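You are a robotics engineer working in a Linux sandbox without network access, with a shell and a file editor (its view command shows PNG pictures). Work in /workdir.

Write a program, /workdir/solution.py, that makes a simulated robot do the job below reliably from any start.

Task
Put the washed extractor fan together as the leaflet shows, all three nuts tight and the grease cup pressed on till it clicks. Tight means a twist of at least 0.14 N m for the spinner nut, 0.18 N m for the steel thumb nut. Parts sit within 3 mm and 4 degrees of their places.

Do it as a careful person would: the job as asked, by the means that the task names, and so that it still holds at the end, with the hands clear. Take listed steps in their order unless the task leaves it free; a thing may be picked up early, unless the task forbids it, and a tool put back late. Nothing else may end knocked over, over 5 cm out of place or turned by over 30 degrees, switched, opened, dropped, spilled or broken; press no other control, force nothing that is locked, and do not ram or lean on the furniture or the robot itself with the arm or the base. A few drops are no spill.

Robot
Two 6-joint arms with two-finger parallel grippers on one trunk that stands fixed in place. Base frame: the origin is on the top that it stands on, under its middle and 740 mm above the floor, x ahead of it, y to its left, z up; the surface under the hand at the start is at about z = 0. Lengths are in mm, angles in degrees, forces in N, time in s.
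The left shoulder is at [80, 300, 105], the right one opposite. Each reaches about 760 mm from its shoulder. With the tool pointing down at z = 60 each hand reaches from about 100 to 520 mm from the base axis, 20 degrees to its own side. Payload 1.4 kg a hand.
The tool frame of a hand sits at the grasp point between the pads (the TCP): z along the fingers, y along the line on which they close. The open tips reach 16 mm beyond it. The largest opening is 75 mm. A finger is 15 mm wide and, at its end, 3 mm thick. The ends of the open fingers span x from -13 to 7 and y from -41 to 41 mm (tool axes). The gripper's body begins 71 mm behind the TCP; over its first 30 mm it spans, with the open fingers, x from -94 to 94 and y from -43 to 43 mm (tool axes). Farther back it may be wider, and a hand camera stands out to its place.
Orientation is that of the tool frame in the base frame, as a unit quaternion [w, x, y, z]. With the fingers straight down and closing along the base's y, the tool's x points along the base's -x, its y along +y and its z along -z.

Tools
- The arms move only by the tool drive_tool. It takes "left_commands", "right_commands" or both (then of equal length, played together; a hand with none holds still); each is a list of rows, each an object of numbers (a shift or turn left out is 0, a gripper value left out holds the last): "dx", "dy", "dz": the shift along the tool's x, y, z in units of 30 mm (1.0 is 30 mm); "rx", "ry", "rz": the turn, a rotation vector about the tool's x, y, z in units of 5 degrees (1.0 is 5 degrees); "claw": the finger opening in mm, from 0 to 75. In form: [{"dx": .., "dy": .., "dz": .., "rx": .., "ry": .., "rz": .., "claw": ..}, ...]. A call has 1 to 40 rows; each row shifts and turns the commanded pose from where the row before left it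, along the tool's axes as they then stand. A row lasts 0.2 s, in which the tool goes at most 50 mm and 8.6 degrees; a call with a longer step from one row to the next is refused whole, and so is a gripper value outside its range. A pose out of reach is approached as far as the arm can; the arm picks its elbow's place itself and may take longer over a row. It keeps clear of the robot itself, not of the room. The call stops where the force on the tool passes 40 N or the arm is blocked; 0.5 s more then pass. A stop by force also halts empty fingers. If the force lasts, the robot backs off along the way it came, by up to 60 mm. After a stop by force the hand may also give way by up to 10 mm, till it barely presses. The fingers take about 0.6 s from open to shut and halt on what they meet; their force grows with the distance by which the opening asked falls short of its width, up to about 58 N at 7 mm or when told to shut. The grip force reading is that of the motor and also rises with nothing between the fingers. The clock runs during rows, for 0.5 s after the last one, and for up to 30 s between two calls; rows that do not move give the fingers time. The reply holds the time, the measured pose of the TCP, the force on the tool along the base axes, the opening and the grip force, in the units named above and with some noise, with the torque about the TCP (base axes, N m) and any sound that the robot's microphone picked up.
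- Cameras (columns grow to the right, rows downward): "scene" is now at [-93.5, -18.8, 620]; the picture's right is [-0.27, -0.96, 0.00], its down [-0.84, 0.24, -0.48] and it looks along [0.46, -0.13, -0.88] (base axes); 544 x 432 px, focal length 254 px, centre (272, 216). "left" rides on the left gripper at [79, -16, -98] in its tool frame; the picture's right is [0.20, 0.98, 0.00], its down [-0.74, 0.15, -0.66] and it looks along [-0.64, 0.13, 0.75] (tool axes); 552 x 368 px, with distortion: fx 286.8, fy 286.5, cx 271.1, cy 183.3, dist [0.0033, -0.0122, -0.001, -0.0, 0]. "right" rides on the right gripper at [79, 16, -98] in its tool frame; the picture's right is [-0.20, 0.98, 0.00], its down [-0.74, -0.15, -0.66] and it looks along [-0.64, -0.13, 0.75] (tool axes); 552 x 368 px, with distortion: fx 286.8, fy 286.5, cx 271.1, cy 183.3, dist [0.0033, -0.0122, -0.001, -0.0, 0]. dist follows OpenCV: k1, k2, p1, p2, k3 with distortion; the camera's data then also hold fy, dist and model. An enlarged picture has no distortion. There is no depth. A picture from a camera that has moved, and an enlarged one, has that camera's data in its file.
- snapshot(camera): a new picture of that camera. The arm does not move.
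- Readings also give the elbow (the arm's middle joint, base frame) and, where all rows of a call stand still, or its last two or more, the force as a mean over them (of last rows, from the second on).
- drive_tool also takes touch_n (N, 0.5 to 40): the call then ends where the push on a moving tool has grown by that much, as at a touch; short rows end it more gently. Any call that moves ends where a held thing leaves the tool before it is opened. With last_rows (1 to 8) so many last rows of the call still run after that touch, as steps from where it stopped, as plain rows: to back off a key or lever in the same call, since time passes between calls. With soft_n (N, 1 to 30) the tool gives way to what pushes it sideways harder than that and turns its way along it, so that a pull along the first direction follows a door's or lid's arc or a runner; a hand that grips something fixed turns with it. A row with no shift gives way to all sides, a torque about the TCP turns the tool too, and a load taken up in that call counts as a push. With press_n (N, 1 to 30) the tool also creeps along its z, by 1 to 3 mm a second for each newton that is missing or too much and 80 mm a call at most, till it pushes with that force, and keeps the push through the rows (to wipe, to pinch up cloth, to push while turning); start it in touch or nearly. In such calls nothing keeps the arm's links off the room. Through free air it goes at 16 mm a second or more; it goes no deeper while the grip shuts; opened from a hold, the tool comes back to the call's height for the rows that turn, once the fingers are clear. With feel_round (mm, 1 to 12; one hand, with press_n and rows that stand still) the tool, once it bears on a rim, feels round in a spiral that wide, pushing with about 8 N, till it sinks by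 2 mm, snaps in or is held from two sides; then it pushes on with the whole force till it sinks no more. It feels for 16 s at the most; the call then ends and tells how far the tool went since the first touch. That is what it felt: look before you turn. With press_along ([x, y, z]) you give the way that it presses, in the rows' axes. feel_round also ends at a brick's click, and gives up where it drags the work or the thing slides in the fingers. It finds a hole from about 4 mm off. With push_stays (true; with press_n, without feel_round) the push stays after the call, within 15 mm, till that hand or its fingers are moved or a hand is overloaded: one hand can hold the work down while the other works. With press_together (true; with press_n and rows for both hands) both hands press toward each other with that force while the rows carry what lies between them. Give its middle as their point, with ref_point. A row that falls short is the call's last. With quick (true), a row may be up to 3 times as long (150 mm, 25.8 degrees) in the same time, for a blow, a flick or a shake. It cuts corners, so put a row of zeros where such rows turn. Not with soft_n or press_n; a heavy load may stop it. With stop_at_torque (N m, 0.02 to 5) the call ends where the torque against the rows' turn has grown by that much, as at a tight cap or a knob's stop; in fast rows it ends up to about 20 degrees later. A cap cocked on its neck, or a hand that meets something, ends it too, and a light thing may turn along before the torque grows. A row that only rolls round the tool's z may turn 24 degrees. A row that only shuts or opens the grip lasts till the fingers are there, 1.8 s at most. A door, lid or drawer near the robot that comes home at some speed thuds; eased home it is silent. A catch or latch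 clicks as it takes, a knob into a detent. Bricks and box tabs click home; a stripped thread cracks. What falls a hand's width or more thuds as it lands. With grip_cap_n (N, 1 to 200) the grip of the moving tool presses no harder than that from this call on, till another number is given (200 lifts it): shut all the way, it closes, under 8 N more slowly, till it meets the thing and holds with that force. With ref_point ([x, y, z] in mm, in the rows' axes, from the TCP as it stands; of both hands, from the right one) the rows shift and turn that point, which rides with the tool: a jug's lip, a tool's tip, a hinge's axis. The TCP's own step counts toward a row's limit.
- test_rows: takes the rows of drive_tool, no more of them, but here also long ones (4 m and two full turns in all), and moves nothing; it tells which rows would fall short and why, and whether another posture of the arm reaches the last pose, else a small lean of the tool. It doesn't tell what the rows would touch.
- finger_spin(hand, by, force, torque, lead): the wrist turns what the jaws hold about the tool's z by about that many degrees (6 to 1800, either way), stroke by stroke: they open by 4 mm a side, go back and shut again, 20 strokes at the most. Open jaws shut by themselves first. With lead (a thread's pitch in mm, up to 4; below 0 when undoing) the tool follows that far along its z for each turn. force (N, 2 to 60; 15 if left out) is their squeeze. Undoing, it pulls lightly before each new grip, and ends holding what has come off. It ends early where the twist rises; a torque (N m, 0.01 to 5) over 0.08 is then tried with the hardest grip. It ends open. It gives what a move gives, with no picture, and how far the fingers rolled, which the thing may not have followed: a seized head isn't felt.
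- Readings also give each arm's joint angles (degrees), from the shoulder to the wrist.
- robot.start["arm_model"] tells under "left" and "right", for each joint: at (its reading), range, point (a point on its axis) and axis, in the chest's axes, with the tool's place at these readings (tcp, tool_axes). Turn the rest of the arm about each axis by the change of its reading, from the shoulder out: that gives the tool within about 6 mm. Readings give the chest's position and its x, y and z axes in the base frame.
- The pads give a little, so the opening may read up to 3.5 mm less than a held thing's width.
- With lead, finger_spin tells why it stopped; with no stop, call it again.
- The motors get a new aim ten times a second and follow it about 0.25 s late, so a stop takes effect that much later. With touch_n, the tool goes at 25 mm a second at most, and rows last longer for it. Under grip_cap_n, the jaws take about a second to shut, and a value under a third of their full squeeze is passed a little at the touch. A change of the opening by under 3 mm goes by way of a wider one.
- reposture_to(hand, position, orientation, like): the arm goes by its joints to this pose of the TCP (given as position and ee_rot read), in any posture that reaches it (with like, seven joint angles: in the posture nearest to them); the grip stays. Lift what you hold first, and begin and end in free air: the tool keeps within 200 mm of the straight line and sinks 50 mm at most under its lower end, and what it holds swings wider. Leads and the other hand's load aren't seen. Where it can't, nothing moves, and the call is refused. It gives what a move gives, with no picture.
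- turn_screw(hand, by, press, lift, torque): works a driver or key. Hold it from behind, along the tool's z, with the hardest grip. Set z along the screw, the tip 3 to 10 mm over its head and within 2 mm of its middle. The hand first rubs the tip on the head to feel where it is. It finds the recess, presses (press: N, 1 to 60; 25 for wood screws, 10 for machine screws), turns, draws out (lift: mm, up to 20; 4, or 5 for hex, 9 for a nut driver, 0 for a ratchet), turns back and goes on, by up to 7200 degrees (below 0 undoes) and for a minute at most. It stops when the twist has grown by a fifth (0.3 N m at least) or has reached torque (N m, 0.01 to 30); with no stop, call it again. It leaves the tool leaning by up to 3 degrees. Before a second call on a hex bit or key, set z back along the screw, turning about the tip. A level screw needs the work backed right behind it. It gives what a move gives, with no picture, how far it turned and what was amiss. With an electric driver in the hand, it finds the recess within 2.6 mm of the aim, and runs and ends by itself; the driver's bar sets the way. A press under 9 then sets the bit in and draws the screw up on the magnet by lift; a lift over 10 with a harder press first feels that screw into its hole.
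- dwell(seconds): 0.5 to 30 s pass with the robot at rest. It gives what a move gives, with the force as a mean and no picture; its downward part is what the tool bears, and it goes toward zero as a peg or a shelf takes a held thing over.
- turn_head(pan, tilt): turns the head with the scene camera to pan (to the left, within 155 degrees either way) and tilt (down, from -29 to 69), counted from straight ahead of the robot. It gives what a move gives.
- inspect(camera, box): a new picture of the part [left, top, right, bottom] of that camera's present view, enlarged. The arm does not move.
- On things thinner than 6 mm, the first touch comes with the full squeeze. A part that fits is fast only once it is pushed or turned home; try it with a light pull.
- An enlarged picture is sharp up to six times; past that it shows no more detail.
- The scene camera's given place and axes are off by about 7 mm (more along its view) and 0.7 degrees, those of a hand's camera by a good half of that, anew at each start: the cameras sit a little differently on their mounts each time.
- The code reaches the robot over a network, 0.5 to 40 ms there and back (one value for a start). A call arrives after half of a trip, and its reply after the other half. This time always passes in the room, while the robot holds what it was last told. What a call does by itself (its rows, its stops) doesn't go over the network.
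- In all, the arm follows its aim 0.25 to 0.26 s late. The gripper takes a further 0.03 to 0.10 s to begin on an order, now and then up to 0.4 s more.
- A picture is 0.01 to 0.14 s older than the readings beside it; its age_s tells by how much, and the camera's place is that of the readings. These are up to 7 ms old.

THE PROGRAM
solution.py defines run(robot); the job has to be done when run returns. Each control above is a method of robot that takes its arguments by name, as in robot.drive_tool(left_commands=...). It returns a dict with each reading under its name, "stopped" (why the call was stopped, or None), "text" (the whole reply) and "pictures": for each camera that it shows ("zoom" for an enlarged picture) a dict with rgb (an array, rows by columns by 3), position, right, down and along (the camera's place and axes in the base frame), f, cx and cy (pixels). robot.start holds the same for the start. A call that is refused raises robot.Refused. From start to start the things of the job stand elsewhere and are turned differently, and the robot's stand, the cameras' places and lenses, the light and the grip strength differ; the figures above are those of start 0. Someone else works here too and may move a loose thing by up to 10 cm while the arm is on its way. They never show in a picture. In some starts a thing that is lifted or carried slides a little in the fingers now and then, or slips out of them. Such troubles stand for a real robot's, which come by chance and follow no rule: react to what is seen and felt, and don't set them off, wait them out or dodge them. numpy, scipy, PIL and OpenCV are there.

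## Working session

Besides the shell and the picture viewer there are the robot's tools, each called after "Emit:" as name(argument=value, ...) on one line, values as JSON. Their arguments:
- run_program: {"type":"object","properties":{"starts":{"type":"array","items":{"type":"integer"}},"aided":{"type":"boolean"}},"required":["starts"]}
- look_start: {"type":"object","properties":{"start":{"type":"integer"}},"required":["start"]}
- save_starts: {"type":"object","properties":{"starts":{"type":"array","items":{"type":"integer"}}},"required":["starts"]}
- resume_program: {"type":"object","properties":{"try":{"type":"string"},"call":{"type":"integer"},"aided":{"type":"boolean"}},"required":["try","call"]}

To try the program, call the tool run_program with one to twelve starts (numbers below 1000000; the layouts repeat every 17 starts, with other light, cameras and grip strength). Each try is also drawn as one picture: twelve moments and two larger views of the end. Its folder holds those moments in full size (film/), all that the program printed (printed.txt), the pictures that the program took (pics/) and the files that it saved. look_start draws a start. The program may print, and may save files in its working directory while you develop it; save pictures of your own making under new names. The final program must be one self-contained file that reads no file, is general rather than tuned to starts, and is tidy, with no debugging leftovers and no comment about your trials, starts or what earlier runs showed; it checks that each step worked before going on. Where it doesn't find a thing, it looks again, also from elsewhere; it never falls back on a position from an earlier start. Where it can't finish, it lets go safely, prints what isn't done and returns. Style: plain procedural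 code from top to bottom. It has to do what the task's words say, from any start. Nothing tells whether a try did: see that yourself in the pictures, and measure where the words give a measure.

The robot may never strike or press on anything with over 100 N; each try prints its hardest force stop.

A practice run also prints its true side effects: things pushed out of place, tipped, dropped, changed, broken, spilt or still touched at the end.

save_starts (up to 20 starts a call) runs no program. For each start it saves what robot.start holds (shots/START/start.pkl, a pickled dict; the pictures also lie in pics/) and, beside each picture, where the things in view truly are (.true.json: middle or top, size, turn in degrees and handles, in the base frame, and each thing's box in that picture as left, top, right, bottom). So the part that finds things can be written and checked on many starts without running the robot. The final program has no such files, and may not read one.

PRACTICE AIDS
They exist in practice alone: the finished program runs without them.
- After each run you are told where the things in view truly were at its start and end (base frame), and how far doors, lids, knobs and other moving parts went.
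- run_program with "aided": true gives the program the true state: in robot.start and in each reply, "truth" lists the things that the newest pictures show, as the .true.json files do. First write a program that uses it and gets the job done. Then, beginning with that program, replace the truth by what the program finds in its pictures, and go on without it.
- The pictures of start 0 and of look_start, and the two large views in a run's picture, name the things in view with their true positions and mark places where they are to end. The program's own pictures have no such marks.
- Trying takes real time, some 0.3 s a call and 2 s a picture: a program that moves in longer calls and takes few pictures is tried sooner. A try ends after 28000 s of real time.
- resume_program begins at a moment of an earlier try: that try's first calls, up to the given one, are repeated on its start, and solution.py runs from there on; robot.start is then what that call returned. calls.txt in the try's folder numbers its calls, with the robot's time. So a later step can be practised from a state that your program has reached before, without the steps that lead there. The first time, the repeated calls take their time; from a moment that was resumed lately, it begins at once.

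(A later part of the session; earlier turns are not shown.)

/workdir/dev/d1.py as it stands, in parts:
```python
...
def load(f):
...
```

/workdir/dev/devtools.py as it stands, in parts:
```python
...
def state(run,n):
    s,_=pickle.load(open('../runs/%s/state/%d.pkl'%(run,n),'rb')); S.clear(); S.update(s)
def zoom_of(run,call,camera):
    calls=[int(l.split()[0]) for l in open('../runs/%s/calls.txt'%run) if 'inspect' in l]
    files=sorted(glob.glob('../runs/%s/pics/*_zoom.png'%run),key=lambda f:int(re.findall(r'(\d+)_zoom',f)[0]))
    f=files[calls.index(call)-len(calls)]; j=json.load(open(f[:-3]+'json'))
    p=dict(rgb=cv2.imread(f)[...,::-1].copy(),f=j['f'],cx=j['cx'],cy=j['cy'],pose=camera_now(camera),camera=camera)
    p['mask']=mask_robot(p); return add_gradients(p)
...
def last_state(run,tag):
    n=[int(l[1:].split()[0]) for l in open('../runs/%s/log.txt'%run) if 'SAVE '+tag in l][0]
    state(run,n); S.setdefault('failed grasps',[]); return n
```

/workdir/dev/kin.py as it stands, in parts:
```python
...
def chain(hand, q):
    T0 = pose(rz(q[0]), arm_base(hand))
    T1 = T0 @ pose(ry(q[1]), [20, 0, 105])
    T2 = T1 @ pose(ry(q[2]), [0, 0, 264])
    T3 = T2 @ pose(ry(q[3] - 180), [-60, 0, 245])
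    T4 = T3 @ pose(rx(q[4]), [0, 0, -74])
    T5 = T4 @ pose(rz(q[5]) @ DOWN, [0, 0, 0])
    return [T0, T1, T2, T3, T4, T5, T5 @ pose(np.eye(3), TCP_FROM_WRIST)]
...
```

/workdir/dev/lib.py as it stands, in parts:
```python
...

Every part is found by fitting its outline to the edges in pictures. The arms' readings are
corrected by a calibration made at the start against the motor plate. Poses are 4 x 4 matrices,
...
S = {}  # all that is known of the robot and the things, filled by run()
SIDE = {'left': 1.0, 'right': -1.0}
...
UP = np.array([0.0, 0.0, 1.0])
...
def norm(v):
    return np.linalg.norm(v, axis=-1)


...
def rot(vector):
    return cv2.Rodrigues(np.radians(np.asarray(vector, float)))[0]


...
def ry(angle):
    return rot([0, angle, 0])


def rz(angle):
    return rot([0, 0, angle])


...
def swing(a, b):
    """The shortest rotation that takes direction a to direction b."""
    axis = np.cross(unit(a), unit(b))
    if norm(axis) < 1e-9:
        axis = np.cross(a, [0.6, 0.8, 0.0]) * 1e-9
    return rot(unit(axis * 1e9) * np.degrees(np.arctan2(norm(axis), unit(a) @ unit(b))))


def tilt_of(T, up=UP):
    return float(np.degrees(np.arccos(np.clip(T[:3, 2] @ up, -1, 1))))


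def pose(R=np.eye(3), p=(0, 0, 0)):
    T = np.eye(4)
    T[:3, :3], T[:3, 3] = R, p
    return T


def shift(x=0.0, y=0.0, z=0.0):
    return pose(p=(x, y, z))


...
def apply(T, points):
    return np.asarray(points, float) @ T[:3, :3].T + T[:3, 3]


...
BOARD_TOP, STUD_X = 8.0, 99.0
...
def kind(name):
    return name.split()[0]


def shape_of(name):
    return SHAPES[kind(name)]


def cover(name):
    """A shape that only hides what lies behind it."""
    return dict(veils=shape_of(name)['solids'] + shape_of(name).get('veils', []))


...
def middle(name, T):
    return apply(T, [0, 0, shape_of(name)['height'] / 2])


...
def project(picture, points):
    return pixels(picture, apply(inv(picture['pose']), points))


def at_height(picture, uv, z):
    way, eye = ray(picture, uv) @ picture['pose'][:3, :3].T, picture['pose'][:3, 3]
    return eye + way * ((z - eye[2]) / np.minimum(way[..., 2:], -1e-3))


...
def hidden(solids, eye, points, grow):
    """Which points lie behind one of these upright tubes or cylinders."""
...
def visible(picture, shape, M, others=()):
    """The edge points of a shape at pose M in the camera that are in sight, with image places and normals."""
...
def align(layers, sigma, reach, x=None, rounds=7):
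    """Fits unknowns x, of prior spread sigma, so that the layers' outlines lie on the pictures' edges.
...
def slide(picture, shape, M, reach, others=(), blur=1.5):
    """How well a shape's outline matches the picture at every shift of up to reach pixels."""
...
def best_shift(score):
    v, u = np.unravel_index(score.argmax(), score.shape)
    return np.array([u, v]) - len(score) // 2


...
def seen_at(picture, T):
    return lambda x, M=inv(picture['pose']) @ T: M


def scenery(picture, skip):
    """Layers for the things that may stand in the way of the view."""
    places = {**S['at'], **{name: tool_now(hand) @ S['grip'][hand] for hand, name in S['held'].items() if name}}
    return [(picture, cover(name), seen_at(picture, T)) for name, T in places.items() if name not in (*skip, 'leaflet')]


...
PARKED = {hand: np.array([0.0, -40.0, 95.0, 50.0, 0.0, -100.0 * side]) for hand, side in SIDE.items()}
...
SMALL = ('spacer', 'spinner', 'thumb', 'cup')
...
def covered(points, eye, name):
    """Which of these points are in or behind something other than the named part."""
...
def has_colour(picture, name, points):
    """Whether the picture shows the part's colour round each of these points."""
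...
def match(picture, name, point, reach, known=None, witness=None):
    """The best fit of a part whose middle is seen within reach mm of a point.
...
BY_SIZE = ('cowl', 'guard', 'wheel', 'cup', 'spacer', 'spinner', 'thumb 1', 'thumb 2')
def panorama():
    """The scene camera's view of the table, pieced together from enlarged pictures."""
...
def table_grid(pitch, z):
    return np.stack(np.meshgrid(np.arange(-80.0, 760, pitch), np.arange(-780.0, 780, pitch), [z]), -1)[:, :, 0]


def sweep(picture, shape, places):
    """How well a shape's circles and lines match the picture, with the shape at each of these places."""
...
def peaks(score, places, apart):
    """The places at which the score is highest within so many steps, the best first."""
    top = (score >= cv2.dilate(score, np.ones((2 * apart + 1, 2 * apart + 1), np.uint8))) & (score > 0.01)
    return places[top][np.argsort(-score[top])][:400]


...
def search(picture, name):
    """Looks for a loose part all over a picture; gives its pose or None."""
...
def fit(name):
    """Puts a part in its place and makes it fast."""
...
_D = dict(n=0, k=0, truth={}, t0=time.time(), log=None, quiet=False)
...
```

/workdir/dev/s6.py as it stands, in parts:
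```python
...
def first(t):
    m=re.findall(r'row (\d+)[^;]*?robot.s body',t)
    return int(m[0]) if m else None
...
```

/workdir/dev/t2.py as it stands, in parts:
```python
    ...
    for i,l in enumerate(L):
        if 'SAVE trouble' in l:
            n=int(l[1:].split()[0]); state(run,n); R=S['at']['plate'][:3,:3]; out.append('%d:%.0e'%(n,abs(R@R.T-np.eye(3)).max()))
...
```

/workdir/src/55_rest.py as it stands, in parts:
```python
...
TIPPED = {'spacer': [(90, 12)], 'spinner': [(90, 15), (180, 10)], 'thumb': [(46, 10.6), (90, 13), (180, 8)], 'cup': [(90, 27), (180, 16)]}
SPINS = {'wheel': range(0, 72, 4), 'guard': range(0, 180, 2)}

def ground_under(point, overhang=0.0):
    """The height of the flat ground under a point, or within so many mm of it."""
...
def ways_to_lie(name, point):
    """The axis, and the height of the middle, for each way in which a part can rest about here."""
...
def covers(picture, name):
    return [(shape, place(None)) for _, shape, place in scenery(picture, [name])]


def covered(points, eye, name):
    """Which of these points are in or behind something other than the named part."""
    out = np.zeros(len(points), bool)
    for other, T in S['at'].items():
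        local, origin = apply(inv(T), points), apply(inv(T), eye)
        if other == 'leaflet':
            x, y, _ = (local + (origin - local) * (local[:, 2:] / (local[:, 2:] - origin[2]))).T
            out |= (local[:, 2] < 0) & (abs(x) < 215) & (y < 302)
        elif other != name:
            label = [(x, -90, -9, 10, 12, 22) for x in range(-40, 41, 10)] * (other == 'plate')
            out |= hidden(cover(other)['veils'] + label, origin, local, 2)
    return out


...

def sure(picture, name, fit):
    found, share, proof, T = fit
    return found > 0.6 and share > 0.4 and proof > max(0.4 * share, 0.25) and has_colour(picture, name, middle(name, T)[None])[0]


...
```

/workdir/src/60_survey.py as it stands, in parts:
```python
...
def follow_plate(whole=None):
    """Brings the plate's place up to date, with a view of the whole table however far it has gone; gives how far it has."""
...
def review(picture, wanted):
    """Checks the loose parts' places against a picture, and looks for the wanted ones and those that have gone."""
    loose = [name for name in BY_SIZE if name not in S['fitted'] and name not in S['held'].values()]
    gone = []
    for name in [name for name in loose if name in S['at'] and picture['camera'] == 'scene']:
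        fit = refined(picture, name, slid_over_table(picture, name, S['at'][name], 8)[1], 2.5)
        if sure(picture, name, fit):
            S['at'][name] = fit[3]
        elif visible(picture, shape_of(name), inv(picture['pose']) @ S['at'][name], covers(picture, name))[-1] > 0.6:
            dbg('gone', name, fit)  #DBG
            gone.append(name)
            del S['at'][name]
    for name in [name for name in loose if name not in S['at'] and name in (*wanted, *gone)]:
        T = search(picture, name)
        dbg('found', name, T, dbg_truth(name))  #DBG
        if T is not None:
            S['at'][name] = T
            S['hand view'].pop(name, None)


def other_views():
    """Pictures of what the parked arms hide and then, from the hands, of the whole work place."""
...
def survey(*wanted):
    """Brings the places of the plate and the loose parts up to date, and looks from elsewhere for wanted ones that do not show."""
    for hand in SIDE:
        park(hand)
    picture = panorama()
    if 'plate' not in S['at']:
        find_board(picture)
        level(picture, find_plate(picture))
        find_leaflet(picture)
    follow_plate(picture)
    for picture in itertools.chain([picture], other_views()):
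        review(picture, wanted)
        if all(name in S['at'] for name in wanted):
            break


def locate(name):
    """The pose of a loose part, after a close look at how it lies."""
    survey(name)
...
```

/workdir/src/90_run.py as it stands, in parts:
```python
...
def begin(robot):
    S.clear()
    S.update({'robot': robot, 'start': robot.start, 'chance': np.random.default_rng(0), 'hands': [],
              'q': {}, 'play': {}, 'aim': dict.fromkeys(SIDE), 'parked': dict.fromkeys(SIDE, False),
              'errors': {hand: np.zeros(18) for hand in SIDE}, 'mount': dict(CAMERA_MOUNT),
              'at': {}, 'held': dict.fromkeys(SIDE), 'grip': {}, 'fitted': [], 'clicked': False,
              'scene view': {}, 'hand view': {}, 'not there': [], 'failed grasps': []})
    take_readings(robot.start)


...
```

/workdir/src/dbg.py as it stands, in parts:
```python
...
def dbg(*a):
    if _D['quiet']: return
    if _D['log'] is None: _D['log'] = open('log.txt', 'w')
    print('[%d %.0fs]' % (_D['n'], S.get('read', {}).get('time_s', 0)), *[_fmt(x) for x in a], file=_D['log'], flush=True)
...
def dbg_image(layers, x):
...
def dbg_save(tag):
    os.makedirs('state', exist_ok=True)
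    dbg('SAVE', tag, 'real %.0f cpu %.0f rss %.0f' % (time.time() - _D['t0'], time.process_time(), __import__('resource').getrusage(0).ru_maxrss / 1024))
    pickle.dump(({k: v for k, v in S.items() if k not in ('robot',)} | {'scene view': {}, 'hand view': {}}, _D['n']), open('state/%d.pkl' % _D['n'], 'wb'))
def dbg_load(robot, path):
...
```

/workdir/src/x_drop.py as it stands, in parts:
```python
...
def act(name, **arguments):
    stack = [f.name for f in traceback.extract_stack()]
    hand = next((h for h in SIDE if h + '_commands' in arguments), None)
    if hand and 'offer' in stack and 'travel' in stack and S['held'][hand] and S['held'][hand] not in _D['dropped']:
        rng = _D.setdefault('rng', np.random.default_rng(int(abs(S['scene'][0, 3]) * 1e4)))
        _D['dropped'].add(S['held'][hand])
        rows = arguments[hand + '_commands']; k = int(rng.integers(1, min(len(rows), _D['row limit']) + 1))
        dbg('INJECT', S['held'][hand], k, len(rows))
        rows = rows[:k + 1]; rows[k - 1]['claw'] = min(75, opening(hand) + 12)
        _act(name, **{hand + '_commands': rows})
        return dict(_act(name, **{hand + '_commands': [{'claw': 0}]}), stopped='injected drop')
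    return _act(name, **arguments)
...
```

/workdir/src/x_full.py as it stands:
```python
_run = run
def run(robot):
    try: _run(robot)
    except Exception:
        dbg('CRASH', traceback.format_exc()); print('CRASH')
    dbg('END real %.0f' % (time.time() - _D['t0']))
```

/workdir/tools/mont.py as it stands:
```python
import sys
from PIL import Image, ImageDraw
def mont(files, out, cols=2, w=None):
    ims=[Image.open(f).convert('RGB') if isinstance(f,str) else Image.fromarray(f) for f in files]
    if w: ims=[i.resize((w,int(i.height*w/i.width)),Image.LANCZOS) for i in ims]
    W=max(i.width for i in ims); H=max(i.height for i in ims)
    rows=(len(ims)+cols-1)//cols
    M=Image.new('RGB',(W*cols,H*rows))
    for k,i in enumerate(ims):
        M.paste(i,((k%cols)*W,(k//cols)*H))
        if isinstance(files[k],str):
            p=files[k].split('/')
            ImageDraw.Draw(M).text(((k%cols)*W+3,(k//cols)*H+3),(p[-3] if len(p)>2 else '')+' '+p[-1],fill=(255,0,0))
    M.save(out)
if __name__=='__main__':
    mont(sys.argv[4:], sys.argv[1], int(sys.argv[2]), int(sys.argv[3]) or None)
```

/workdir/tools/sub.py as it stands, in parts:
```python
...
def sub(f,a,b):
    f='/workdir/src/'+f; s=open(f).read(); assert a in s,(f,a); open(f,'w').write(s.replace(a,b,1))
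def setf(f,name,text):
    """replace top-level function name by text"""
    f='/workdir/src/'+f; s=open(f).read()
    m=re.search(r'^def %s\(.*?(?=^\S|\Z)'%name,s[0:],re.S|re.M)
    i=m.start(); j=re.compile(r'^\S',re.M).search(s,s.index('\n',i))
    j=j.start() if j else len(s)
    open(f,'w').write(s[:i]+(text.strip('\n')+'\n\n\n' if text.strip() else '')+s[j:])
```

```bash
cd /workdir; grep ' ! ' runs/028_start80/log.txt | cut -c1-330 | grep -v 'torque grew' | head -20; cat runs/02[78]*/log.txt | grep ' ! ' | sed 's/^[^!]*!//; s/[0-9.]\+/N/g' | cut -c1-200| sort | uniq -c | sort -rn | head -20; cd dev; python3 - <<'E'
from devtools import *
import os
for n in sorted(int(f[:-4]) for f in os.listdir('../runs/028_start80/state')):
    state('028_start80',n)
    print(n,*[(h[0],None if S['aim'][h] is None else (S['aim'][h]-S['q'][h]).round(1).tolist()) for h in SIDE])
E
```

```text
[183 226s]    ! drive_tool stopped in row 17 (left hand): the held thing left the tool; the commanded pose is now the measured one (heard: thud stopped in row 17 (left hand): the held thing left the tool; the commanded pose is now the measured one)
     30  drive_tool stopped in row N (left hand): the torque grew by the amount asked; the commanded pose is now the measured one (stopped in row N (left hand): the torque grew by the amount asked; the comman
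     15  drive_tool stopped in row N (right hand): the torque grew by the amount asked; the commanded pose is now the measured one (stopped in row N (right hand): the torque grew by the amount asked; the comm
     14  drive_tool None (heard: snap)
      8  drive_tool None (heard: thud)
      2  drive_tool stopped in row N (right hand): the held thing left the tool; the commanded pose is now the measured one (stopped in row N (right hand): the held thing left the tool; the commanded pose is 
      2  drive_tool stopped in row N (left hand): the held thing left the tool; the commanded pose is now the measured one (stopped in row N (left hand): the held thing left the tool; the commanded pose is no
      1  drive_tool stopped in row N (left hand): the held thing left the tool; the commanded pose is now the measured one (heard: thud stopped in row N (left hand): the held thing left the tool; the commande
121 ('l', [-0.4, -0.1, -0.0, -0.4, 0.2, -0.2]) ('r', [0.1, 0.4, -0.7, -0.3, 0.2, -0.1])
147 ('l', [0.1, -1.1, -0.2, 0.1, 0.2, -0.1]) ('r', [0.5, -0.2, 0.2, -0.7, -0.5, 0.3])
151 ('l', None) ('r', [0.5, -0.2, 0.2, -0.8, -0.5, 0.3])
182 ('l', [-0.1, -0.6, -0.9, 0.7, -0.0, 0.0]) ('r', [0.5, -0.1, 0.0, -0.6, -0.5, 0.3])
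185 ('l', None) ('r', [0.5, -0.1, -0.0, -0.6, -0.6, 0.3])
215 ('l', [-0.5, 0.8, 0.2, -0.6, 0.4, -0.1]) ('r', [0.5, -0.1, -0.0, -0.6, -0.6, 0.3])
243 ('l', [0.0, -0.6, -0.8, 0.6, -0.2, -0.2]) ('r', [0.5, -0.1, -0.0, -0.6, -0.6, 0.3])
264 ('l', [0.4, 0.1, 1.0, -1.0, -0.4, -0.3]) ('r', [0.5, -0.1, -0.0, -0.6, -0.6, 0.3])
271 ('l', [0.3, -0.8, -0.4, 0.4, -0.1, -0.3]) ('r', [0.5, -0.1, -0.0, -0.6, -0.6, 0.3])
296 ('l', [0.3, -0.8, -1.0, 0.5, 0.0, -0.2]) ('r', [0.5, -0.1, -0.0, -0.6, -0.6, 0.3])
300 ('l', None) ('r', [0.5, -0.1, -0.0, -0.6, -0.6, 0.3])
330 ('l', [0.1, -0.8, -1.0, 0.5, 0.1, -0.1]) ('r', [0.5, -0.1, -0.0, -0.6, -0.6, 0.3])
348 ('l', [0.1, 0.6, 0.8, -1.2, -0.3, -0.3]) ('r', [0.5, -0.1, -0.0, -0.6, -0.6, 0.3])
355 ('l', [0.1, -0.3, -0.9, 0.5, -0.1, -0.2]) ('r', [0.5, -0.1, -0.0, -0.6, -0.6, 0.3])
380 ('l', [0.2, 0.8, -1.2, 0.8, 0.2, -0.2]) ('r', [0.5, -0.1, -0.0, -0.6, -0.6, 0.3])
384 ('l', None) ('r', [0.5, -0.1, -0.0, -0.6, -0.6, 0.3])
414 ('l', [0.1, -0.5, -1.0, 0.5, 0.3, -0.1]) ('r', [0.5, -0.1, -0.0, -0.6, -0.6, 0.3])
433 ('l', [-0.2, 0.5, 0.8, -0.8, 0.1, 0.5]) ('r', [0.5, -0.1, -0.0, -0.6, -0.6, 0.3])
440 ('l', [0.0, 0.3, -0.6, 0.4, -0.1, -0.1]) ('r', [0.5, -0.1, -0.0, -0.6, -0.6, 0.3])
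525 ('l', [0.0, -0.3, -0.8, 0.3, 0.1, -0.3]) ('r', [0.4, -0.1, -0.0, -0.6, -0.5, 0.3])
550 ('l', [0.1, 0.5, -1.4, 0.8, -0.4, 0.0]) ('r', [0.4, -0.1, -0.0, -0.7, -0.5, 0.3])
554 ('l', None) ('r', [0.4, -0.1, -0.0, -0.7, -0.5, 0.3])
688 ('l', [-0.1, 1.1, -1.5, -0.0, 0.6, 0.3]) ('r', [0.1, -0.0, 0.1, -1.3, 0.1, 1.0])
825 ('l', [-0.0, 0.3, -1.0, 0.7, -0.3, -0.1]) ('r', [-0.0, -0.1, 0.2, -1.1, 0.1, 0.7])
845 ('l', [0.3, 0.5, 0.8, -1.4, -0.8, -0.3]) ('r', [-0.0, -0.1, 0.1, -1.0, 0.1, 0.7])
852 ('l', [0.2, 0.4, -0.7, 0.4, -0.2, -0.3]) ('r', [-0.0, -0.1, 0.1, -1.0, 0.1, 0.7])
888 ('l', [0.3, -0.2, 0.6, -1.0, -0.2, -0.7]) ('r', [-0.6, 1.7, -1.8, 1.4, -0.7, 0.3])
1021 ('l', [-0.5, 0.3, 0.5, -1.2, 0.7, 0.5]) ('r', [-0.2, -0.2, -0.2, -3.5, 0.3, 1.2])
1154 ('l', [-0.6, 1.1, -1.1, 0.8, 0.4, 1.0]) ('r', [-1.2, -0.2, 0.7, -1.6, 1.6, 1.3])
```

```bash
cd /workdir
for s in 68 75 80; do echo $(ls runs/028_start$s/pics/*zoom.png | wc -l) $(grep -c inspect runs/028_start$s/calls.txt); done; ls runs/028_start68/pics | head -5; ls runs/028_start68/pics | tail -4; awk '{n=substr($1,2)+0; if (n==765) print}' runs/028_start68/log.txt | cut -c1-170; f=$(ls runs/028_start68/pics/*true.json 2>/dev/null| head -1); echo $f; head -c 600 $f
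```

```text
420 420
567 567
510 510
000_left.json
000_left.png
000_right.json
000_right.png
000_scene.json
900_scene.json
900_scene.png
901_right.json
901_right.png
[765 826s]   try thumb 1 [ 292. -370.   12.] (0.32 1.00 -0.10 P[ 286.82 -364.71    9.01] z[0.008, 0.004, 1.0] h0.0)
[765 826s]   try thumb 1 [ 664. -490.   12.] (0.61 1.00 0.17 P[ 666.48 -493.56    5.31] z[0.676, -0.19, 0.712] h7.5)
[765 826s]   try thumb 1 [136. -76.  12.] (0.28 1.00 -0.14 P[130.33 -73.85  21.22] z[0.003, -0.004, 1.0] h0.0)
[765 826s]   try thumb 1 [24.  8. 12.] (0.28 1.00 -0.08 P[24.31  8.37  0.36] z[0.001, -0.009, 1.0] h0.0)
[765 826s]   try thumb 1 [ 140. -214.   12.] (0.25 1.00 -0.05 P[ 139.71 -212.3    20.62] z[-0.999, 0.018, -0.03] h179.7)
[765 826s]   try thumb 1 [ 304.   -148.    123.91] (0.90 1.00 0.45 P[ 301.94 -146.86  121.21] z[0.712, -0.231, 0.663] h9.0)
[765 826s]   try thumb 1 [ 286.   -166.    123.91] (0.86 1.00 0.34 P[ 288.68 -168.37  120.84] z[0.511, -0.493, 0.704] h8.8)
[765 826s]   try thumb 1 [ 312.   -126.    123.91] (0.92 1.00 0.46 P[ 308.93 -131.31  121.78] z[0.753, -0.026, 0.658] h0.1)
[765 826s]   try thumb 1 [ 182.   -106.    123.91] (0.57 1.00 0.27 P[ 171.95 -105.13  120.5 ] z[0.612, -0.24, 0.754] h5.6)
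[765 826s]   try thumb 1 [ 200.   -118.    123.91] (0.81 1.00 0.43 P[ 195.52 -116.5   121.04] z[0.662, -0.179, 0.728] h7.1)
[765 826s] found thumb 1 P[ 308.93 -131.31  121.78] z[0.753, -0.026, 0.658] h0.1 (((10.00 -494.00 8.00) 10.00 0) ((299.00 -386.00 16.00) 47.00 0))
```

```bash
cd /workdir/dev; cat > drops.py <<'E'
# offline cases: (run, state number, name, first call of the panorama before, after, truth)
from devtools import *
import os
def panos(run):
    L=[l.split() for l in open('../runs/%s/calls.txt'%run) if l[0].isdigit()]; out=[]; k=0
    for w in L:
        k=k+1 if w[3]=='inspect' else 0
        if k==12: out.append(int(w[0])-11)
    return out
def cases(pre):
    for d in sorted(glob.glob('../runs/%s'%pre)):
        run=d.split('/')[-1]; L=open(d+'/log.txt').read().split('\n'); P=panos(run)
        for i,l in enumerate(L):
            if 'TROUBLE R' in l and ('injected' in l or 'left the' in l):
                n=int(l[1:].split()[0]); sv=next(int(m[1:].split()[0]) for m in L[i:] if 'SAVE trouble' in m)
                name=re.search(r'hold (\w+( \d)?) ',next(m for m in L[i::-1] if '] hold ' in m)).group(1)
                f=next((m for m in L[i:] if ' found %s'%name in m or ' locate %s'%name in m),None)
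                if f is None: continue
                t=[[float(x) for x in re.findall(r'-?[\d.]+',g)] for g in re.findall(r'\(\([-\d. ]+\) [-\d.]+ [-\d.]+\)',f)]
                yield run,sv,name,max(p for p in P if p<n),min(p for p in P if p>n),t
def parked():
    for h in SIDE: S['q'][h]=PARKED[h].copy(); S['parked'][h]=True; S['held'][h]=None
def pano(run,first):
    calls=[int(l.split()[0]) for l in open('../runs/%s/calls.txt'%run) if 'inspect' in l]
    files=sorted(glob.glob('../runs/%s/pics/*_zoom.png'%run),key=lambda f:int(re.findall(r'(\d+)_zoom',f)[0]))
    it=iter(files[calls.index(first):])
    def act(name,**a):
        f=next(it); j=json.load(open(f[:-3]+'json'))
        return {'pictures':{'zoom':dict(j,rgb=cv2.imread(f)[...,::-1].copy())}}
    lib.act=act; lib._D['pano']=1
    return panorama()
def crop(p,point,r,size=200):
    u,v=project(p,np.array(point,float)); k=r*p['f']/apply(inv(p['pose']),point)[2]
    M=np.array([[size/2/k,0,size/2-u*size/2/k],[0,size/2/k,size/2-v*size/2/k]])
    return lambda im: cv2.warpAffine(im,M,(size,size),flags=cv2.INTER_LINEAR)
E
cat > e.py <<'E'
from drops import *
C=list(cases('028*'))+list(cases('027*')); print(len(C))
for c in C:
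    if c[0]=='028_start68' and c[2]=='thumb 1':
        print(c); state(c[0],c[1]); parked(); a,b=pano(c[0],c[3]),pano(c[0],c[4])
        A,B=[cv2.GaussianBlur(np.sqrt(p['rgb'].astype(np.float32)+8),(0,0),2) for p in (a,b)]
        D=np.clip(abs(A-B)*200,0,255).astype(np.uint8)
        im=np.vstack([cv2.resize(x,None,fx=0.5,fy=0.5,interpolation=cv2.INTER_AREA) for x in (b['rgb'],D)])
        im[:300,:300]=crop(b,[287,-365,16],30,300)(b['rgb'])
        cv2.imwrite('/tmp/v.png',im[...,::-1])
E
python3 e.py
```

```text
51
('028_start68', 748, 'thumb 1', 720, 754, [[10.0, -494.0, 8.0, 10.0, 0.0], [299.0, -386.0, 16.0, 47.0, 0.0]])
```

View /tmp/v.png

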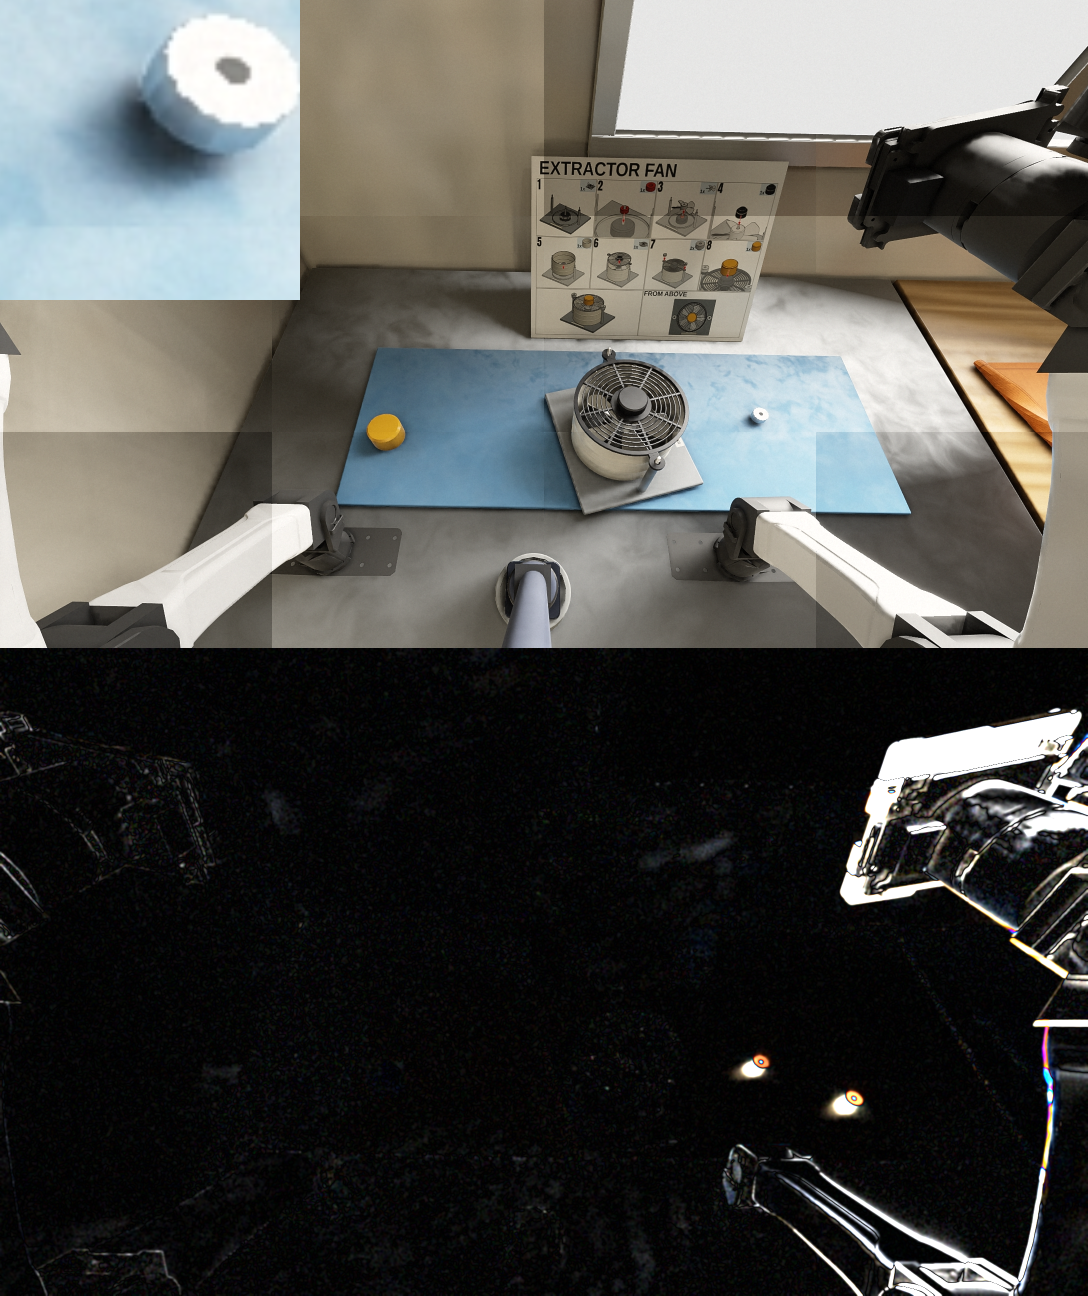

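```bash
cd /workdir/dev; cat > e.py <<'E'
from drops import *
state('028_start68',748); parked(); p=pano('028_start68',754)
print({k:v[:3,3].round() for k,v in S['at'].items()})
name='thumb 1'; shape=shape_of(name); places=table_grid(2,4)
rings = dict(radius=min(shape['radius'], 40), circles=[circle for circle in shape['circles'] if circle[0] == 0])
sc=sweep(p,rings,places); pts=peaks(sc,places,5)+8*UP
ok=has_colour(p,name,pts); cov=covered(pts,p['pose'][:3,3],name)
for q,a,b in list(zip(pts,ok,cov)):
    if norm(q[:2]-[299,-386])<30: print(q,a,b,sc[int((q[1]+780)/2),int((q[0]+80)/2)])
i,j=int((-386+780)/2),int((299+80)/2); print((sc[i-8:i+10,j-8:j+8]*100).astype(int))
print(match(p,name,np.array([299,-386,16.]),10)[:3])
E
python3 e.py
```

```text
{'plate': array([ 256., -133.,    9.]), 'leaflet': array([ 490., -192.,    0.]), 'cup': array([255., 255.,  11.]), 'thumb 2': array([  11., -486.,    1.]), 'spacer': array([ 257., -133.,   44.]), 'wheel': array([ 256., -132.,   55.]), 'spinner': array([ 256., -133.,   88.]), 'cowl': array([ 257., -133.,   22.]), 'guard': array([ 256., -133.,  112.])}
[ 292. -370.   12.] True False 0.3848838
[[  1   2   3   1  -1  -4  -4  -4  -5  -5  -6  -5  -3  -1   0   0]
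 [  3   3   1  -1  -4  -6  -5  -4  -6  -7  -5  -2  -1   1   3   4]
 [  4   2   0  -3  -5  -6  -6  -6 -10 -10  -5  -1   0   1   4   5]
 [  4   1  -1  -3  -5  -6  -7  -9 -11  -8  -1   3   3   4   5   6]
 [  1  -1  -3  -5  -6  -7  -8  -7  -5   0   6   9  10  12  12  11]
 [ -3  -5  -6  -7 -10 -10  -8  -3   0   5  10  11  15  20  23  19]
 [ -5  -7  -8 -11 -13 -13  -7  -1   2   6  10  12  15  21  25  21]
 [ -8  -9 -11 -12 -13 -13  -6   0   1   5  11  15  16  18  19  16]
 [-11 -13 -13 -13 -12 -10  -2   1   1   5  17  26  22  17  13  12]
 [-13 -16 -13 -10  -9  -5   1   5   4   8  22  30  21  12   9  10]
 [-14 -15 -11  -7  -5   0   5  10   9   9  15  17   9   7   5   8]
 [-15 -14  -9  -3   0   5  10  17  18  13   8   5   1   1   1   2]
 [-13 -11  -7   1   6  12  18  24  26  19  11   3   0  -1  -2  -5]
 [ -9  -8  -2   5  15  20  25  27  26  20  12   7   3  -1  -6 -10]
 [ -4  -2   1  13  25  31  31  27  21  13   6   2  -2  -8 -14 -14]
 [  0   4  10  21  32  36  35  27  18   8  -1  -7 -13 -16 -19 -15]
 [  2  10  17  26  35  38  33  26  17   7  -3 -11 -16 -18 -17 -13]
 [  4  15  23  30  37  36  30  22  14   5  -5 -12 -15 -16 -15 -11]]
(0.8918918918918919, 1.0, 0.6406194428443497)
```

```bash
cd /workdir/dev; cat d4.py | head -40; ls ../runs/*/pano.pkl | wc -l; cat > hp.py <<'E'
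# rank of the true peak with and without high-pass, on the surveys before each part
from drops import *
import collections
R=collections.defaultdict(list)
for d in sorted(glob.glob('../runs/02[578]*'))[::2]:
    run=d.split('/')[-1]; n=last_state(run,'calibrated'); parked(); at=dict(S['at'])
    p=pano(run,[k for k in panos(run) if k>n][0])
    for hp in (0,3,5):
        q=dict(p)
        if hp:
            for k in ('gx','gy'): q[k]=p[k]-cv2.GaussianBlur(p[k],(0,0),hp)
        S['at']={k:at[k] for k in ('plate','leaflet')}
        for name in BY_SIZE:
            if name not in at: continue
            shape=shape_of(name); places=table_grid(2 if kind(name) in SMALL or name=='wheel' else 4,4)
            rings = dict(radius=min(shape['radius'], 40), circles=[c for c in shape['circles'] if c[0] == 0])
            sc=sweep(q,rings,places); pts=peaks(sc,places,5); st=places[0,1,0]-places[0,0,0]
            m=pts+UP*shape['height']/2; pts=pts[has_colour(q,name,m)&~covered(m,q['pose'][:3,3],name)]
            v=np.array([sc[int((y+780)/st),int((x+80)/st)] for x,y,_ in pts])
            if visible(q,shape,inv(q['pose'])@at[name])[-1]>0.7:
                dist=norm(pts[:,:2]-at[name][:2,3]); other=np.min([norm(pts[:,:2]-at[k][:2,3]) for k in at if kind(k)==kind(name)],0)
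                lim=9+6*(name=='cowl')
                R[kind(name),hp].append((v[dist<lim].max(initial=0)/v[other>lim].max(initial=0.01)))
            S['at'][name]=at[name]
for k in sorted(R): print(k,np.sort(R[k])[:7].round(2),np.median(R[k]).round(2))
E
time python3 hp.py
```

```text
from d1 import *
for f in [f for a in sys.argv[1:] if a[0]!='-' for f in sorted(glob.glob('../runs/%s/pano.pkl'%a))]:
    p,truth=load(f)
    find_board(p); level(p,find_plate(p)); find_leaflet(p)
    d=S['at']['plate'][:3,3]-[u for u in truth if 'plate' in u['name']][0]['centre']; d[2]=0
    rec=[]
    lib.dbg=lambda *a: rec.append(a) if a[0]=='  try' else None
    review(p,BY_SIZE)
    out=[]
    for n in BY_SIZE:
        tr=[];fa=[]
        for _,m,pt,fit in rec:
            if m!=n: continue
            e=min([norm((np.array(u['centre'])+d-middle(n,fit[3]))[:2]) for u in truth if words[kind(n)] in u['name']])
            (tr if e<16 else fa).append(fit)
        g=lambda L: '%d/%d/t%d'%(100*max(L,key=lambda f:f[2])[2],100*max(L,key=lambda f:f[2])[0],tilt_of(max(L,key=lambda f:f[2])[3])) if L else '-'
        out.append('%s %s|%s'%(n[:3],g(tr),g(fa)))
    print(f.split('/')[2][9:],'  '.join(out),flush=True)
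75
('cowl', 0) [0.   0.   0.   0.   0.   1.18 1.19] 1.31
('cowl', 3) [0. 0. 0. 0. 0. 0. 0.] 1.68
('cowl', 5) [0. 0. 0. 0. 0. 0. 0.] 0.0
('cup', 0) [1.86 2.02 2.02 2.03 2.14 2.26 2.29] 2.32
('cup', 3) [1.71 1.74 1.76 1.77 1.83 1.91 1.93] 2.04
('cup', 5) [1.76 1.77 1.78 1.85 1.87 1.9  1.97] 2.08
('guard', 0) [2.43 2.45 2.86 3.05 3.09 3.1  3.21] 3.3
('guard', 3) [2.88 3.18 3.21 3.38 3.41 3.45 3.64] 3.67
('guard', 5) [2.8  2.9  2.96 3.03 3.03 3.04 3.05] 3.1
('spacer', 0) [ 3.29  3.98  6.21  8.38 42.32 48.   49.04] 53.44
('spacer', 3) [ 3.39  6.07  6.78 37.51 41.71 43.95 48.94] 51.17
('spacer', 5) [ 5.09  5.7   7.71 42.46 43.56 44.64 49.71] 53.41
('spinner', 0) [0.7  0.98 1.15 1.15 1.18 1.21 1.32] 1.32
('spinner', 3) [0.6  0.71 0.85 0.85 0.87 0.92 1.08] 1.19
('spinner', 5) [0.57 0.71 0.77 0.86 0.87 0.93 1.04] 1.15
('thumb', 0) [0.   0.85 0.92 0.96 1.13 1.18 1.24] 1.39
('thumb', 3) [0.   1.29 1.32 1.37 1.46 1.51 1.52] 2.16
('thumb', 5) [0.   0.   0.93 1.27 1.28 1.43 1.44] 1.94
('wheel', 0) [1.04 1.19 1.2  1.28 1.32 1.37 1.41] 1.49
('wheel', 3) [1.09 1.11 1.27 1.28 1.3  1.3  1.3 ] 1.31
('wheel', 5) [0.98 1.02 1.03 1.08 1.12 1.14 1.15] 1.18
real	2m26.789s
user	2m57.166s
sys	0m8.655s
```

```bash
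cd /workdir/dev; PYTHONPATH=../tools python3 - <<'E'
from sub import *
sub('55_rest.py',"SPINS = {","SLANTS = [UP] + [rz(turn) @ ry(tilt) @ UP for tilt in range(12, 61, 12) for turn in np.arange(0, 360, 720 / tilt)]\nSPINS = {")
setf('55_rest.py','slid_over_table','''
def round_edges(name):
    """What a part's shape has that does not change as it turns about its axis."""
    shape = shape_of(name)
    return dict(shape, lines=(), veils=[], **{key: [edge for edge in shape[key] if edge[0] == 0] for key in ('circles', 'walls', 'solids')})


def slid_over_table(picture, name, T, reach, rough=False):
    """How well a part matches a picture within reach mm of pose T, and the pose at which it does."""
    centre, shape = middle(name, T), round_edges(name) if rough else shape_of(name)
    per_mm = picture['f'] / max(apply(inv(picture['pose']), centre)[2], 60)
    blur = max(1.5, round(0.03 * rough * shape['radius'] * per_mm))
    score = slide(picture, shape, inv(picture['pose']) @ T, int(min(reach * per_mm, 110)) + 1, covers(picture, name), blur)
    return score.max(), shift(*at_height(picture, project(picture, centre) + best_shift(score), centre[2]) - centre) @ T


def ranked(picture, name, guesses, reach, rough=False):
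    return [T for _, T in sorted((slid_over_table(picture, name, T, reach, rough) for T in guesses), key=lambda option: -option[0])]
''')
setf('55_rest.py','refined','''
def refined(picture, name, T, lean, rough=False):
    """The marks, the last as a share of its girth, and the pose of a part that lies at about T."""
    shape = round_edges(name) if rough else shape_of(name)
    half = shift(z=shape['height'] / 2)
    place = lambda x: shift(*x[:3]) @ T @ half @ pose(rot(x[3:])) @ inv(half)
    layers = [(picture, shape, lambda x: inv(picture['pose']) @ place(x))] + scenery(picture, [name])
    loose = max(1, lean / 5) ** 2
    x, marks = align(layers, [4 * loose, 4 * loose, 3 * loose, lean, lean, 3], 2 + (loose - 1) * shape['radius'] / 50, rounds=8)
    return *marks[0][:2], marks[0][2] / (2 * np.pi * shape['radius']), place(x)


def propped_up(picture, name, point, reach):
    """The best fit of a part that rests aslant on other things, its middle seen within reach mm of a point."""
    half, uv = shift(z=shape_of(name)['height'] / 2), project(picture, point)
    heights = ground_under(point) + half[2, 3] + np.array([6] if kind(name) in SMALL else [10, 35, 65, 95])
    guesses = [pose(swing(UP, axis), at_height(picture, uv, z)) @ inv(half) for z in heights for axis in SLANTS]
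    rough = [refined(picture, name, T, 10, True) for T in ranked(picture, name, guesses, reach, True)[:8]]
    fits = []
    for *_, T in sorted(rough, key=lambda fit: -fit[2])[:3]:
        turned = ranked(picture, name, [T @ pose(rz(spin)) for spin in SPINS.get(name, (0,))], 2)
        fits += [refined(picture, name, T, lean) for T in turned[:2] for lean in (5, 10)]
    return max(fits, key=lambda fit: fit[2])
''')
setf('55_rest.py','match','''
def match(picture, name, point, reach, known=None, witness=None, aslant=True):
    """The best fit of a part whose middle is seen within reach mm of a point.

    A witness, a picture from elsewhere, helps to tell which way it lies."""
    half = shift(z=shape_of(name)['height'] / 2)
    guesses = [] if known is None else [known]
    for axis, height in ways_to_lie(name, point):
        place = at_height(picture, project(picture, point), height)
        guesses += [pose(swing(UP, axis) @ rz(spin), place) @ inv(half) for spin in SPINS.get(name, (0,))]
    order = ranked(picture, name, guesses, reach)
    fits = [refined(picture, name, T, 2.5 if tilt_of(T) < 12 else 5) for T in order[:4] + [T for T in order[4:] if tilt_of(T) < 1][:2]]
    if aslant and not plain(max(fits, key=lambda fit: fit[2])):
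        fits.append(propped_up(picture, name, point, reach))
    second = lambda T: refined(witness, name, slid_over_table(witness, name, T, 10)[1], 2)[2] if witness else 0
    return max(fits, key=lambda fit: fit[2] + second(fit[3]) - 0.15 * (tilt_of(fit[3]) > 36))
''')
sub('55_rest.py','''def sure(picture''','''def plain(fit):
    """Whether a fit leaves no doubt."""
    return fit[0] > 0.8 and fit[2] > 0.5 * fit[1]


def sure(picture''')
sub('55_rest.py','''            label = [(x, -90, -9, 10, 12, 22) for x in range(-40, 41, 10)] * (other == 'plate')
            out |= hidden(cover(other)['veils'] + label, origin, local, 2)''','''            label = [(x, -90, -9, 10, 12, 22) for x in range(-40, 41, 10)] * (other == 'plate')
            out |= hidden(cover(other)['veils'] + label, origin, local, 2)''')
setf('60_survey.py','search','''
def thumbnail(picture):
    return np.log(cv2.GaussianBlur(picture['rgb'].astype(np.float32), (0, 0), 2)[::2, ::2] + 20)


def only_new(picture):
    """A panorama with none but the edges that have come since all parts were last accounted for."""
    change = thumbnail(picture) - S['earlier'][1]
    height, width = change.shape[:2]
    tiles = change.reshape(3, height // 3, 4, width // 4, 3)
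    new = abs(tiles - np.median(tiles, (1, 3), keepdims=True)).max(-1).reshape(height, width) > 0.1
    new = cv2.resize(cv2.dilate(np.uint8(new), np.ones((5, 5), np.uint8)), None, fx=2, fy=2)[..., None]
    kept = {key: picture[key] for key in ('rgb', 'mask', 'grain', 'pose', 'camera', 'f', 'cx', 'cy')}
    return dict(kept, gx=picture['gx'] * new, gy=picture['gy'] * new)


def likely_places(picture, name, apart):
    """Where the middle of a part may be seen, judged by its circles and its colour; the likeliest first."""
    shape, pitch = round_edges(name), 4 if name in ('cowl', 'guard') else 2
    places = table_grid(pitch, BOARD_TOP / 2)
    points = peaks(sweep(picture, dict(shape, radius=min(shape['radius'], 40)), places), places, int(apart / pitch))
    points = points + UP * shape['height'] / 2
    return points[has_colour(picture, name, points)]


def search(picture, name):
    """Looks for a loose part all over a picture; gives its pose or None."""
    radius, eye, fits = shape_of(name)['radius'], picture['pose'][:3, 3], []
    doubts = lambda fit: sum(norm(fit[3][:3, 3] - point) < 15 for point in S['not there'])
    points = likely_places(picture, name, 3 + radius / 7)
    for point in points[~covered(points, eye, name)][:8]:
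        fits.append(match(picture, name, point, 18 if name == 'cowl' else 6, aslant=False))
        dbg('  try', name, point, fits[-1])  #DBG
        if plain(fits[-1]) and fits[-1][2] > 0.6 and not doubts(fits[-1]):
            break
    if picture.get('comparable') and not any(plain(fit) and fit[2] > 0.5 and not doubts(fit) for fit in fits):
        new, top = only_new(picture), ground_under(S['at']['plate'][:3, 3])
        for point in likely_places(new, name, radius)[:3]:
            high = at_height(picture, project(picture, point), top + shape_of(name)['height'] / 2)
            fits.append(match(new, name, high if ground_under(high) == top else point, 12 + radius / 2))
            dbg('  new', name, point, fits[-1])  #DBG
    return max([fit for fit in fits if sure(picture, name, fit)], key=lambda fit: fit[2] - 0.2 * doubts(fit), default=[None])[-1]
''')
sub('60_survey.py','''    follow_plate(picture)
    for picture in itertools.chain([picture], other_views()):
        review(picture, wanted)
        if all(name in S['at'] for name in wanted):
            break
''','''    follow_plate(picture)
    picture['comparable'] = S['earlier'][1] is not None
    for view in itertools.chain([picture], other_views()):
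        review(view, wanted)
        if all(name in S['at'] for name in wanted):
            break
    if S['earlier'][0] != len(S['fitted']) and all(name in S['at'] for name in BY_SIZE):
        S['earlier'] = len(S['fitted']), thumbnail(picture)
''')
sub('90_run.py',"'not there': [],","'earlier': (None, None), 'not there': [],")
sub('dbg.py',"{'scene view': {}, 'hand view': {}}","{'scene view': {}, 'hand view': {}, 'earlier': S['earlier'] if tag == 'trouble' and _D.get('troubles', 0) < 9 or tag.startswith('fetched') and 0 else (None, None)}")
E
cd ../src; ./build.sh x_drop.py x_full.py; cd ../dev; cat > d5.py <<'E'
from drops import *
import time
C=[c for a in sys.argv[2].split(',') for c in cases(a)]
if len(sys.argv)>3: C=[c for c in C if re.search(sys.argv[3],c[0]+c[2])]
k,m=map(int,sys.argv[1].split('/'))
os.makedirs('/tmp/d5',exist_ok=True)
for run,sv,name,a,b,t in C[k::m]:
    state(run,sv); parked(); S['at'].pop(name,None); S['earlier']=(0,thumbnail(pano(run,a))); p=pano(run,b); p['comparable']=True
    rec=[]; lib.dbg=lambda *a: rec.append(a)
    t0=time.time(); T=search(p,name)
    others=[v[:3,3] for n,v in S['at'].items() if kind(n)==kind(name)]
    tr=max(t,key=lambda u:min([norm(u[:2]-o[:2]) for o in others],default=0)) if t else [300,0,0,0,-1]
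    print(run[4:],name,'%.0fs'%(time.time()-t0),'true',[int(x) for x in tr],'None' if T is None else 'off %s tilt %d'%((middle(name,T)-tr[:3]).round().astype(int),tilt_of(T)),
      ' '.join('%s%d/%d/%d'%(r[0][2]=='n' and 'N' or '',100*r[3][0],100*r[3][1],100*r[3][2]) for r in rec if r[3][2]>0.15 or r[0][2]=='n'),flush=True)
    im=p['rgb'] if T is None else dbg_image([(p,shape_of(name),seen_at(p,T))]+scenery(p,[name]),None)
    cv2.imwrite('/tmp/d5/%s_%s_%d.png'%(run[4:],name.replace(' ',''),sv),crop(p,tr[:3],shape_of(name)['radius']*1.3+25,300)(im)[...,::-1])
E
(python3 d5.py 0/2 '028*,027*' > /tmp/a.txt & python3 d5.py 1/2 '028*,027*' > /tmp/b.txt; wait); sort /tmp/a.txt /tmp/b.txt
```

```text
2055 ../solution.py
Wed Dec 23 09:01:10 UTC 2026
start60 thumb 2 0s true [262, -101, 16, -30, 0] off [5 4 0] tilt 0 84/100/68
start61 thumb 2 3s true [275, 54, 19, -169, 46] None 66/100/16 65/100/23 N65/100/23 N0/0/0 N0/0/0
start64 spacer 0s true [261, -523, 13, -121, 0] off [1 0 0] tilt 0 93/100/91
start68 cowl 0s true [405, 6, 58, -138, 7] off [2 5 6] tilt 6 96/100/60
start68 guard 1s true [343, -297, 25, -40, 4] off [ 5  3 -2] tilt 3 92/76/97
start68 spacer 1s true [248, -376, 13, 143, 0] None 
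start68 spinner 1s true [293, -342, 18, -175, 0] off [3 5 0] tilt 1 89/100/79
start68 thumb 1 1s true [299, -386, 16, 47, 0] off [2 4 0] tilt 0 89/100/63
start68 wheel 2s true [253, -14, 32, 74, 11] off [0 2 5] tilt 10 88/100/58
start69 spacer 2s true [287, 41, 29, 44, 25] off [ 5  7 -6] tilt 22 81/100/39 N93/100/83
start71 spacer 2s true [294, 115, 30, -72, 29] off [ 4 -5 -7] tilt 34 78/100/33 N95/100/66
start73 spacer 2s true [197, 229, 20, -68, 56] off [-7 -4 -1] tilt 57 N90/100/91
start75 cowl 15s true [444, 276, 68, -121, 11] off [-7  9  6] tilt 11 N93/100/64 N63/100/22 N64/100/18
start75 cup 1s true [504, 214, 20, 72, 169] off [ 2 14 -5] tilt 169 91/88/78
start75 guard 1s true [462, -148, 18, -54, 0] off [ 0 11 -1] tilt 0 91/100/129
start75 spacer 1s true [209, -11, 13, 132, 0] off [-1 10 -1] tilt 1 94/100/81
start75 spinner 1s true [415, -69, 18, -68, 0] off [-2 11  0] tilt 0 91/100/85
start75 thumb 1 1s true [418, -89, 16, -7, 0] off [-2 11  0] tilt 0 90/100/77
start75 thumb 2 2s true [257, 68, 28, -124, 0] off [-2 10  1] tilt 0 93/100/56 91/100/49 76/100/30
start75 wheel 2s true [358, 161, 42, -28, 17] off [-3 14 -3] tilt 16 94/98/52
start76 cowl 0s true [470, 428, 53, 18, 0] off [-10  -3   6] tilt 0 94/100/61
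start76 cup 1s true [408, 127, 24, 165, 180] off [-9 -1  1] tilt 179 98/72/79
start76 guard 1s true [346, -258, 18, 83, 0] off [-12   1   1] tilt 0 94/100/134
start76 spacer 1s true [352, -76, 13, 25, 0] off [-9  0  0] tilt 0 91/100/88
start76 spinner 3s true [405, -79, 23, -101, 89] off [-9  0  0] tilt 89 68/100/38 80/100/61 66/100/21 N68/100/38 N0/0/0 N0/0/0
start76 thumb 1 1s true [173, -187, 16, 106, 0] off [-11   1   0] tilt 0 88/100/69
start76 thumb 2 1s true [269, -62, 16, -152, 0] off [-10   0   0] tilt 0 85/100/69
start76 wheel 1s true [277, 289, 24, 103, 0] off [-7 -3  0] tilt 0 95/100/64
start77 spacer 1s true [246, 92, 13, 165, 0] off [ 3  5 -1] tilt 0 90/100/77
start77 spinner 3s true [340, 200, 30, 37, 180] off [1 5 1] tilt 178 82/92/37 82/92/37 N66/94/27 N0/0/0 N61/100/5
start77 wheel 2s true [217, 445, 24, 159, 0] off [4 2 2] tilt 0 95/100/56
start79 cowl 0s true [450, 304, 53, 6, 0] off [-10  -7   6] tilt 0 96/100/60
start79 cup 3s true [505, 223, 22, 57, 163] off [-5 -5  4] tilt 18 76/100/55 N79/100/56
start79 guard 1s true [430, -328, 18, 172, 0] off [-8 -6  1] tilt 0 95/100/139
start79 spacer 1s true [322, -69, 19, 27, 90] off [-6 -5  1] tilt 89 81/100/63
start79 spinner 1s true [202, 0, 18, 68, 0] off [-7 -5  1] tilt 0 98/100/108
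start79 thumb 1 1s true [263, -339, 16, -162, 0] off [-7 -5  0] tilt 0 95/100/84
start79 thumb 2 1s true [194, -135, 16, -8, 0] off [-7 -5  0] tilt 1 86/100/77
start79 wheel 0s true [301, 297, 24, -120, 0] off [-2  0  1] tilt 0 94/100/63
start80 cowl 14s true [430, 445, 68, 87, 12] off [-8 -6  5] tilt 11 63/96/16 N94/100/64 N55/95/22 N28/95/-13
start80 spacer 1s true [254, -4, 13, -12, 0] off [-12   0  -1] tilt 0 91/100/89
start80 spacer 1s true [278, 153, 25, 55, 0] off [-8 -1 -1] tilt 0 89/100/81
start80 spinner 1s true [210, 16, 18, -168, 0] off [-12   0   1] tilt 0 88/100/76
start80 wheel 2s true [242, 449, 24, -151, 0] off [0 2 1] tilt 0 89/100/53
start82 spacer 1s true [286, -414, 13, 14, 0] off [1 2 0] tilt 0 95/100/91
start82 wheel 6s true [320, -115, 41, 15, 18] off [-3  2 -2] tilt 17 N93/100/61 N34/97/-10 N18/100/-10
start83 spacer 2s true [246, 81, 25, 25, 0] off [-5  9  1] tilt 0 N88/100/76
start84 cowl 17s true [462, 254, 67, -7, 18] off [-7  3  6] tilt 17 N95/94/53 N74/100/19 N66/100/27
start84 spacer 1s true [241, 228, 13, -93, 0] off [-2  5  0] tilt 0 91/100/92
start84 spinner 1s true [251, -135, 18, -160, 0] off [-4  4  1] tilt 0 94/100/100
start84 wheel 2s true [203, 438, 24, 143, 0] off [2 3 0] tilt 0 91/100/56
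```

```bash
cd /tmp/d5; python3 /workdir/tools/mont.py /tmp/v.png 5 300 start61_thumb2* start68_spacer* start79_cup* start77_spinner* start75_cup* start84_cowl* start82_wheel* start73_spacer* start76_spinner* start75_thumb2*
```

```text
(no output)
```

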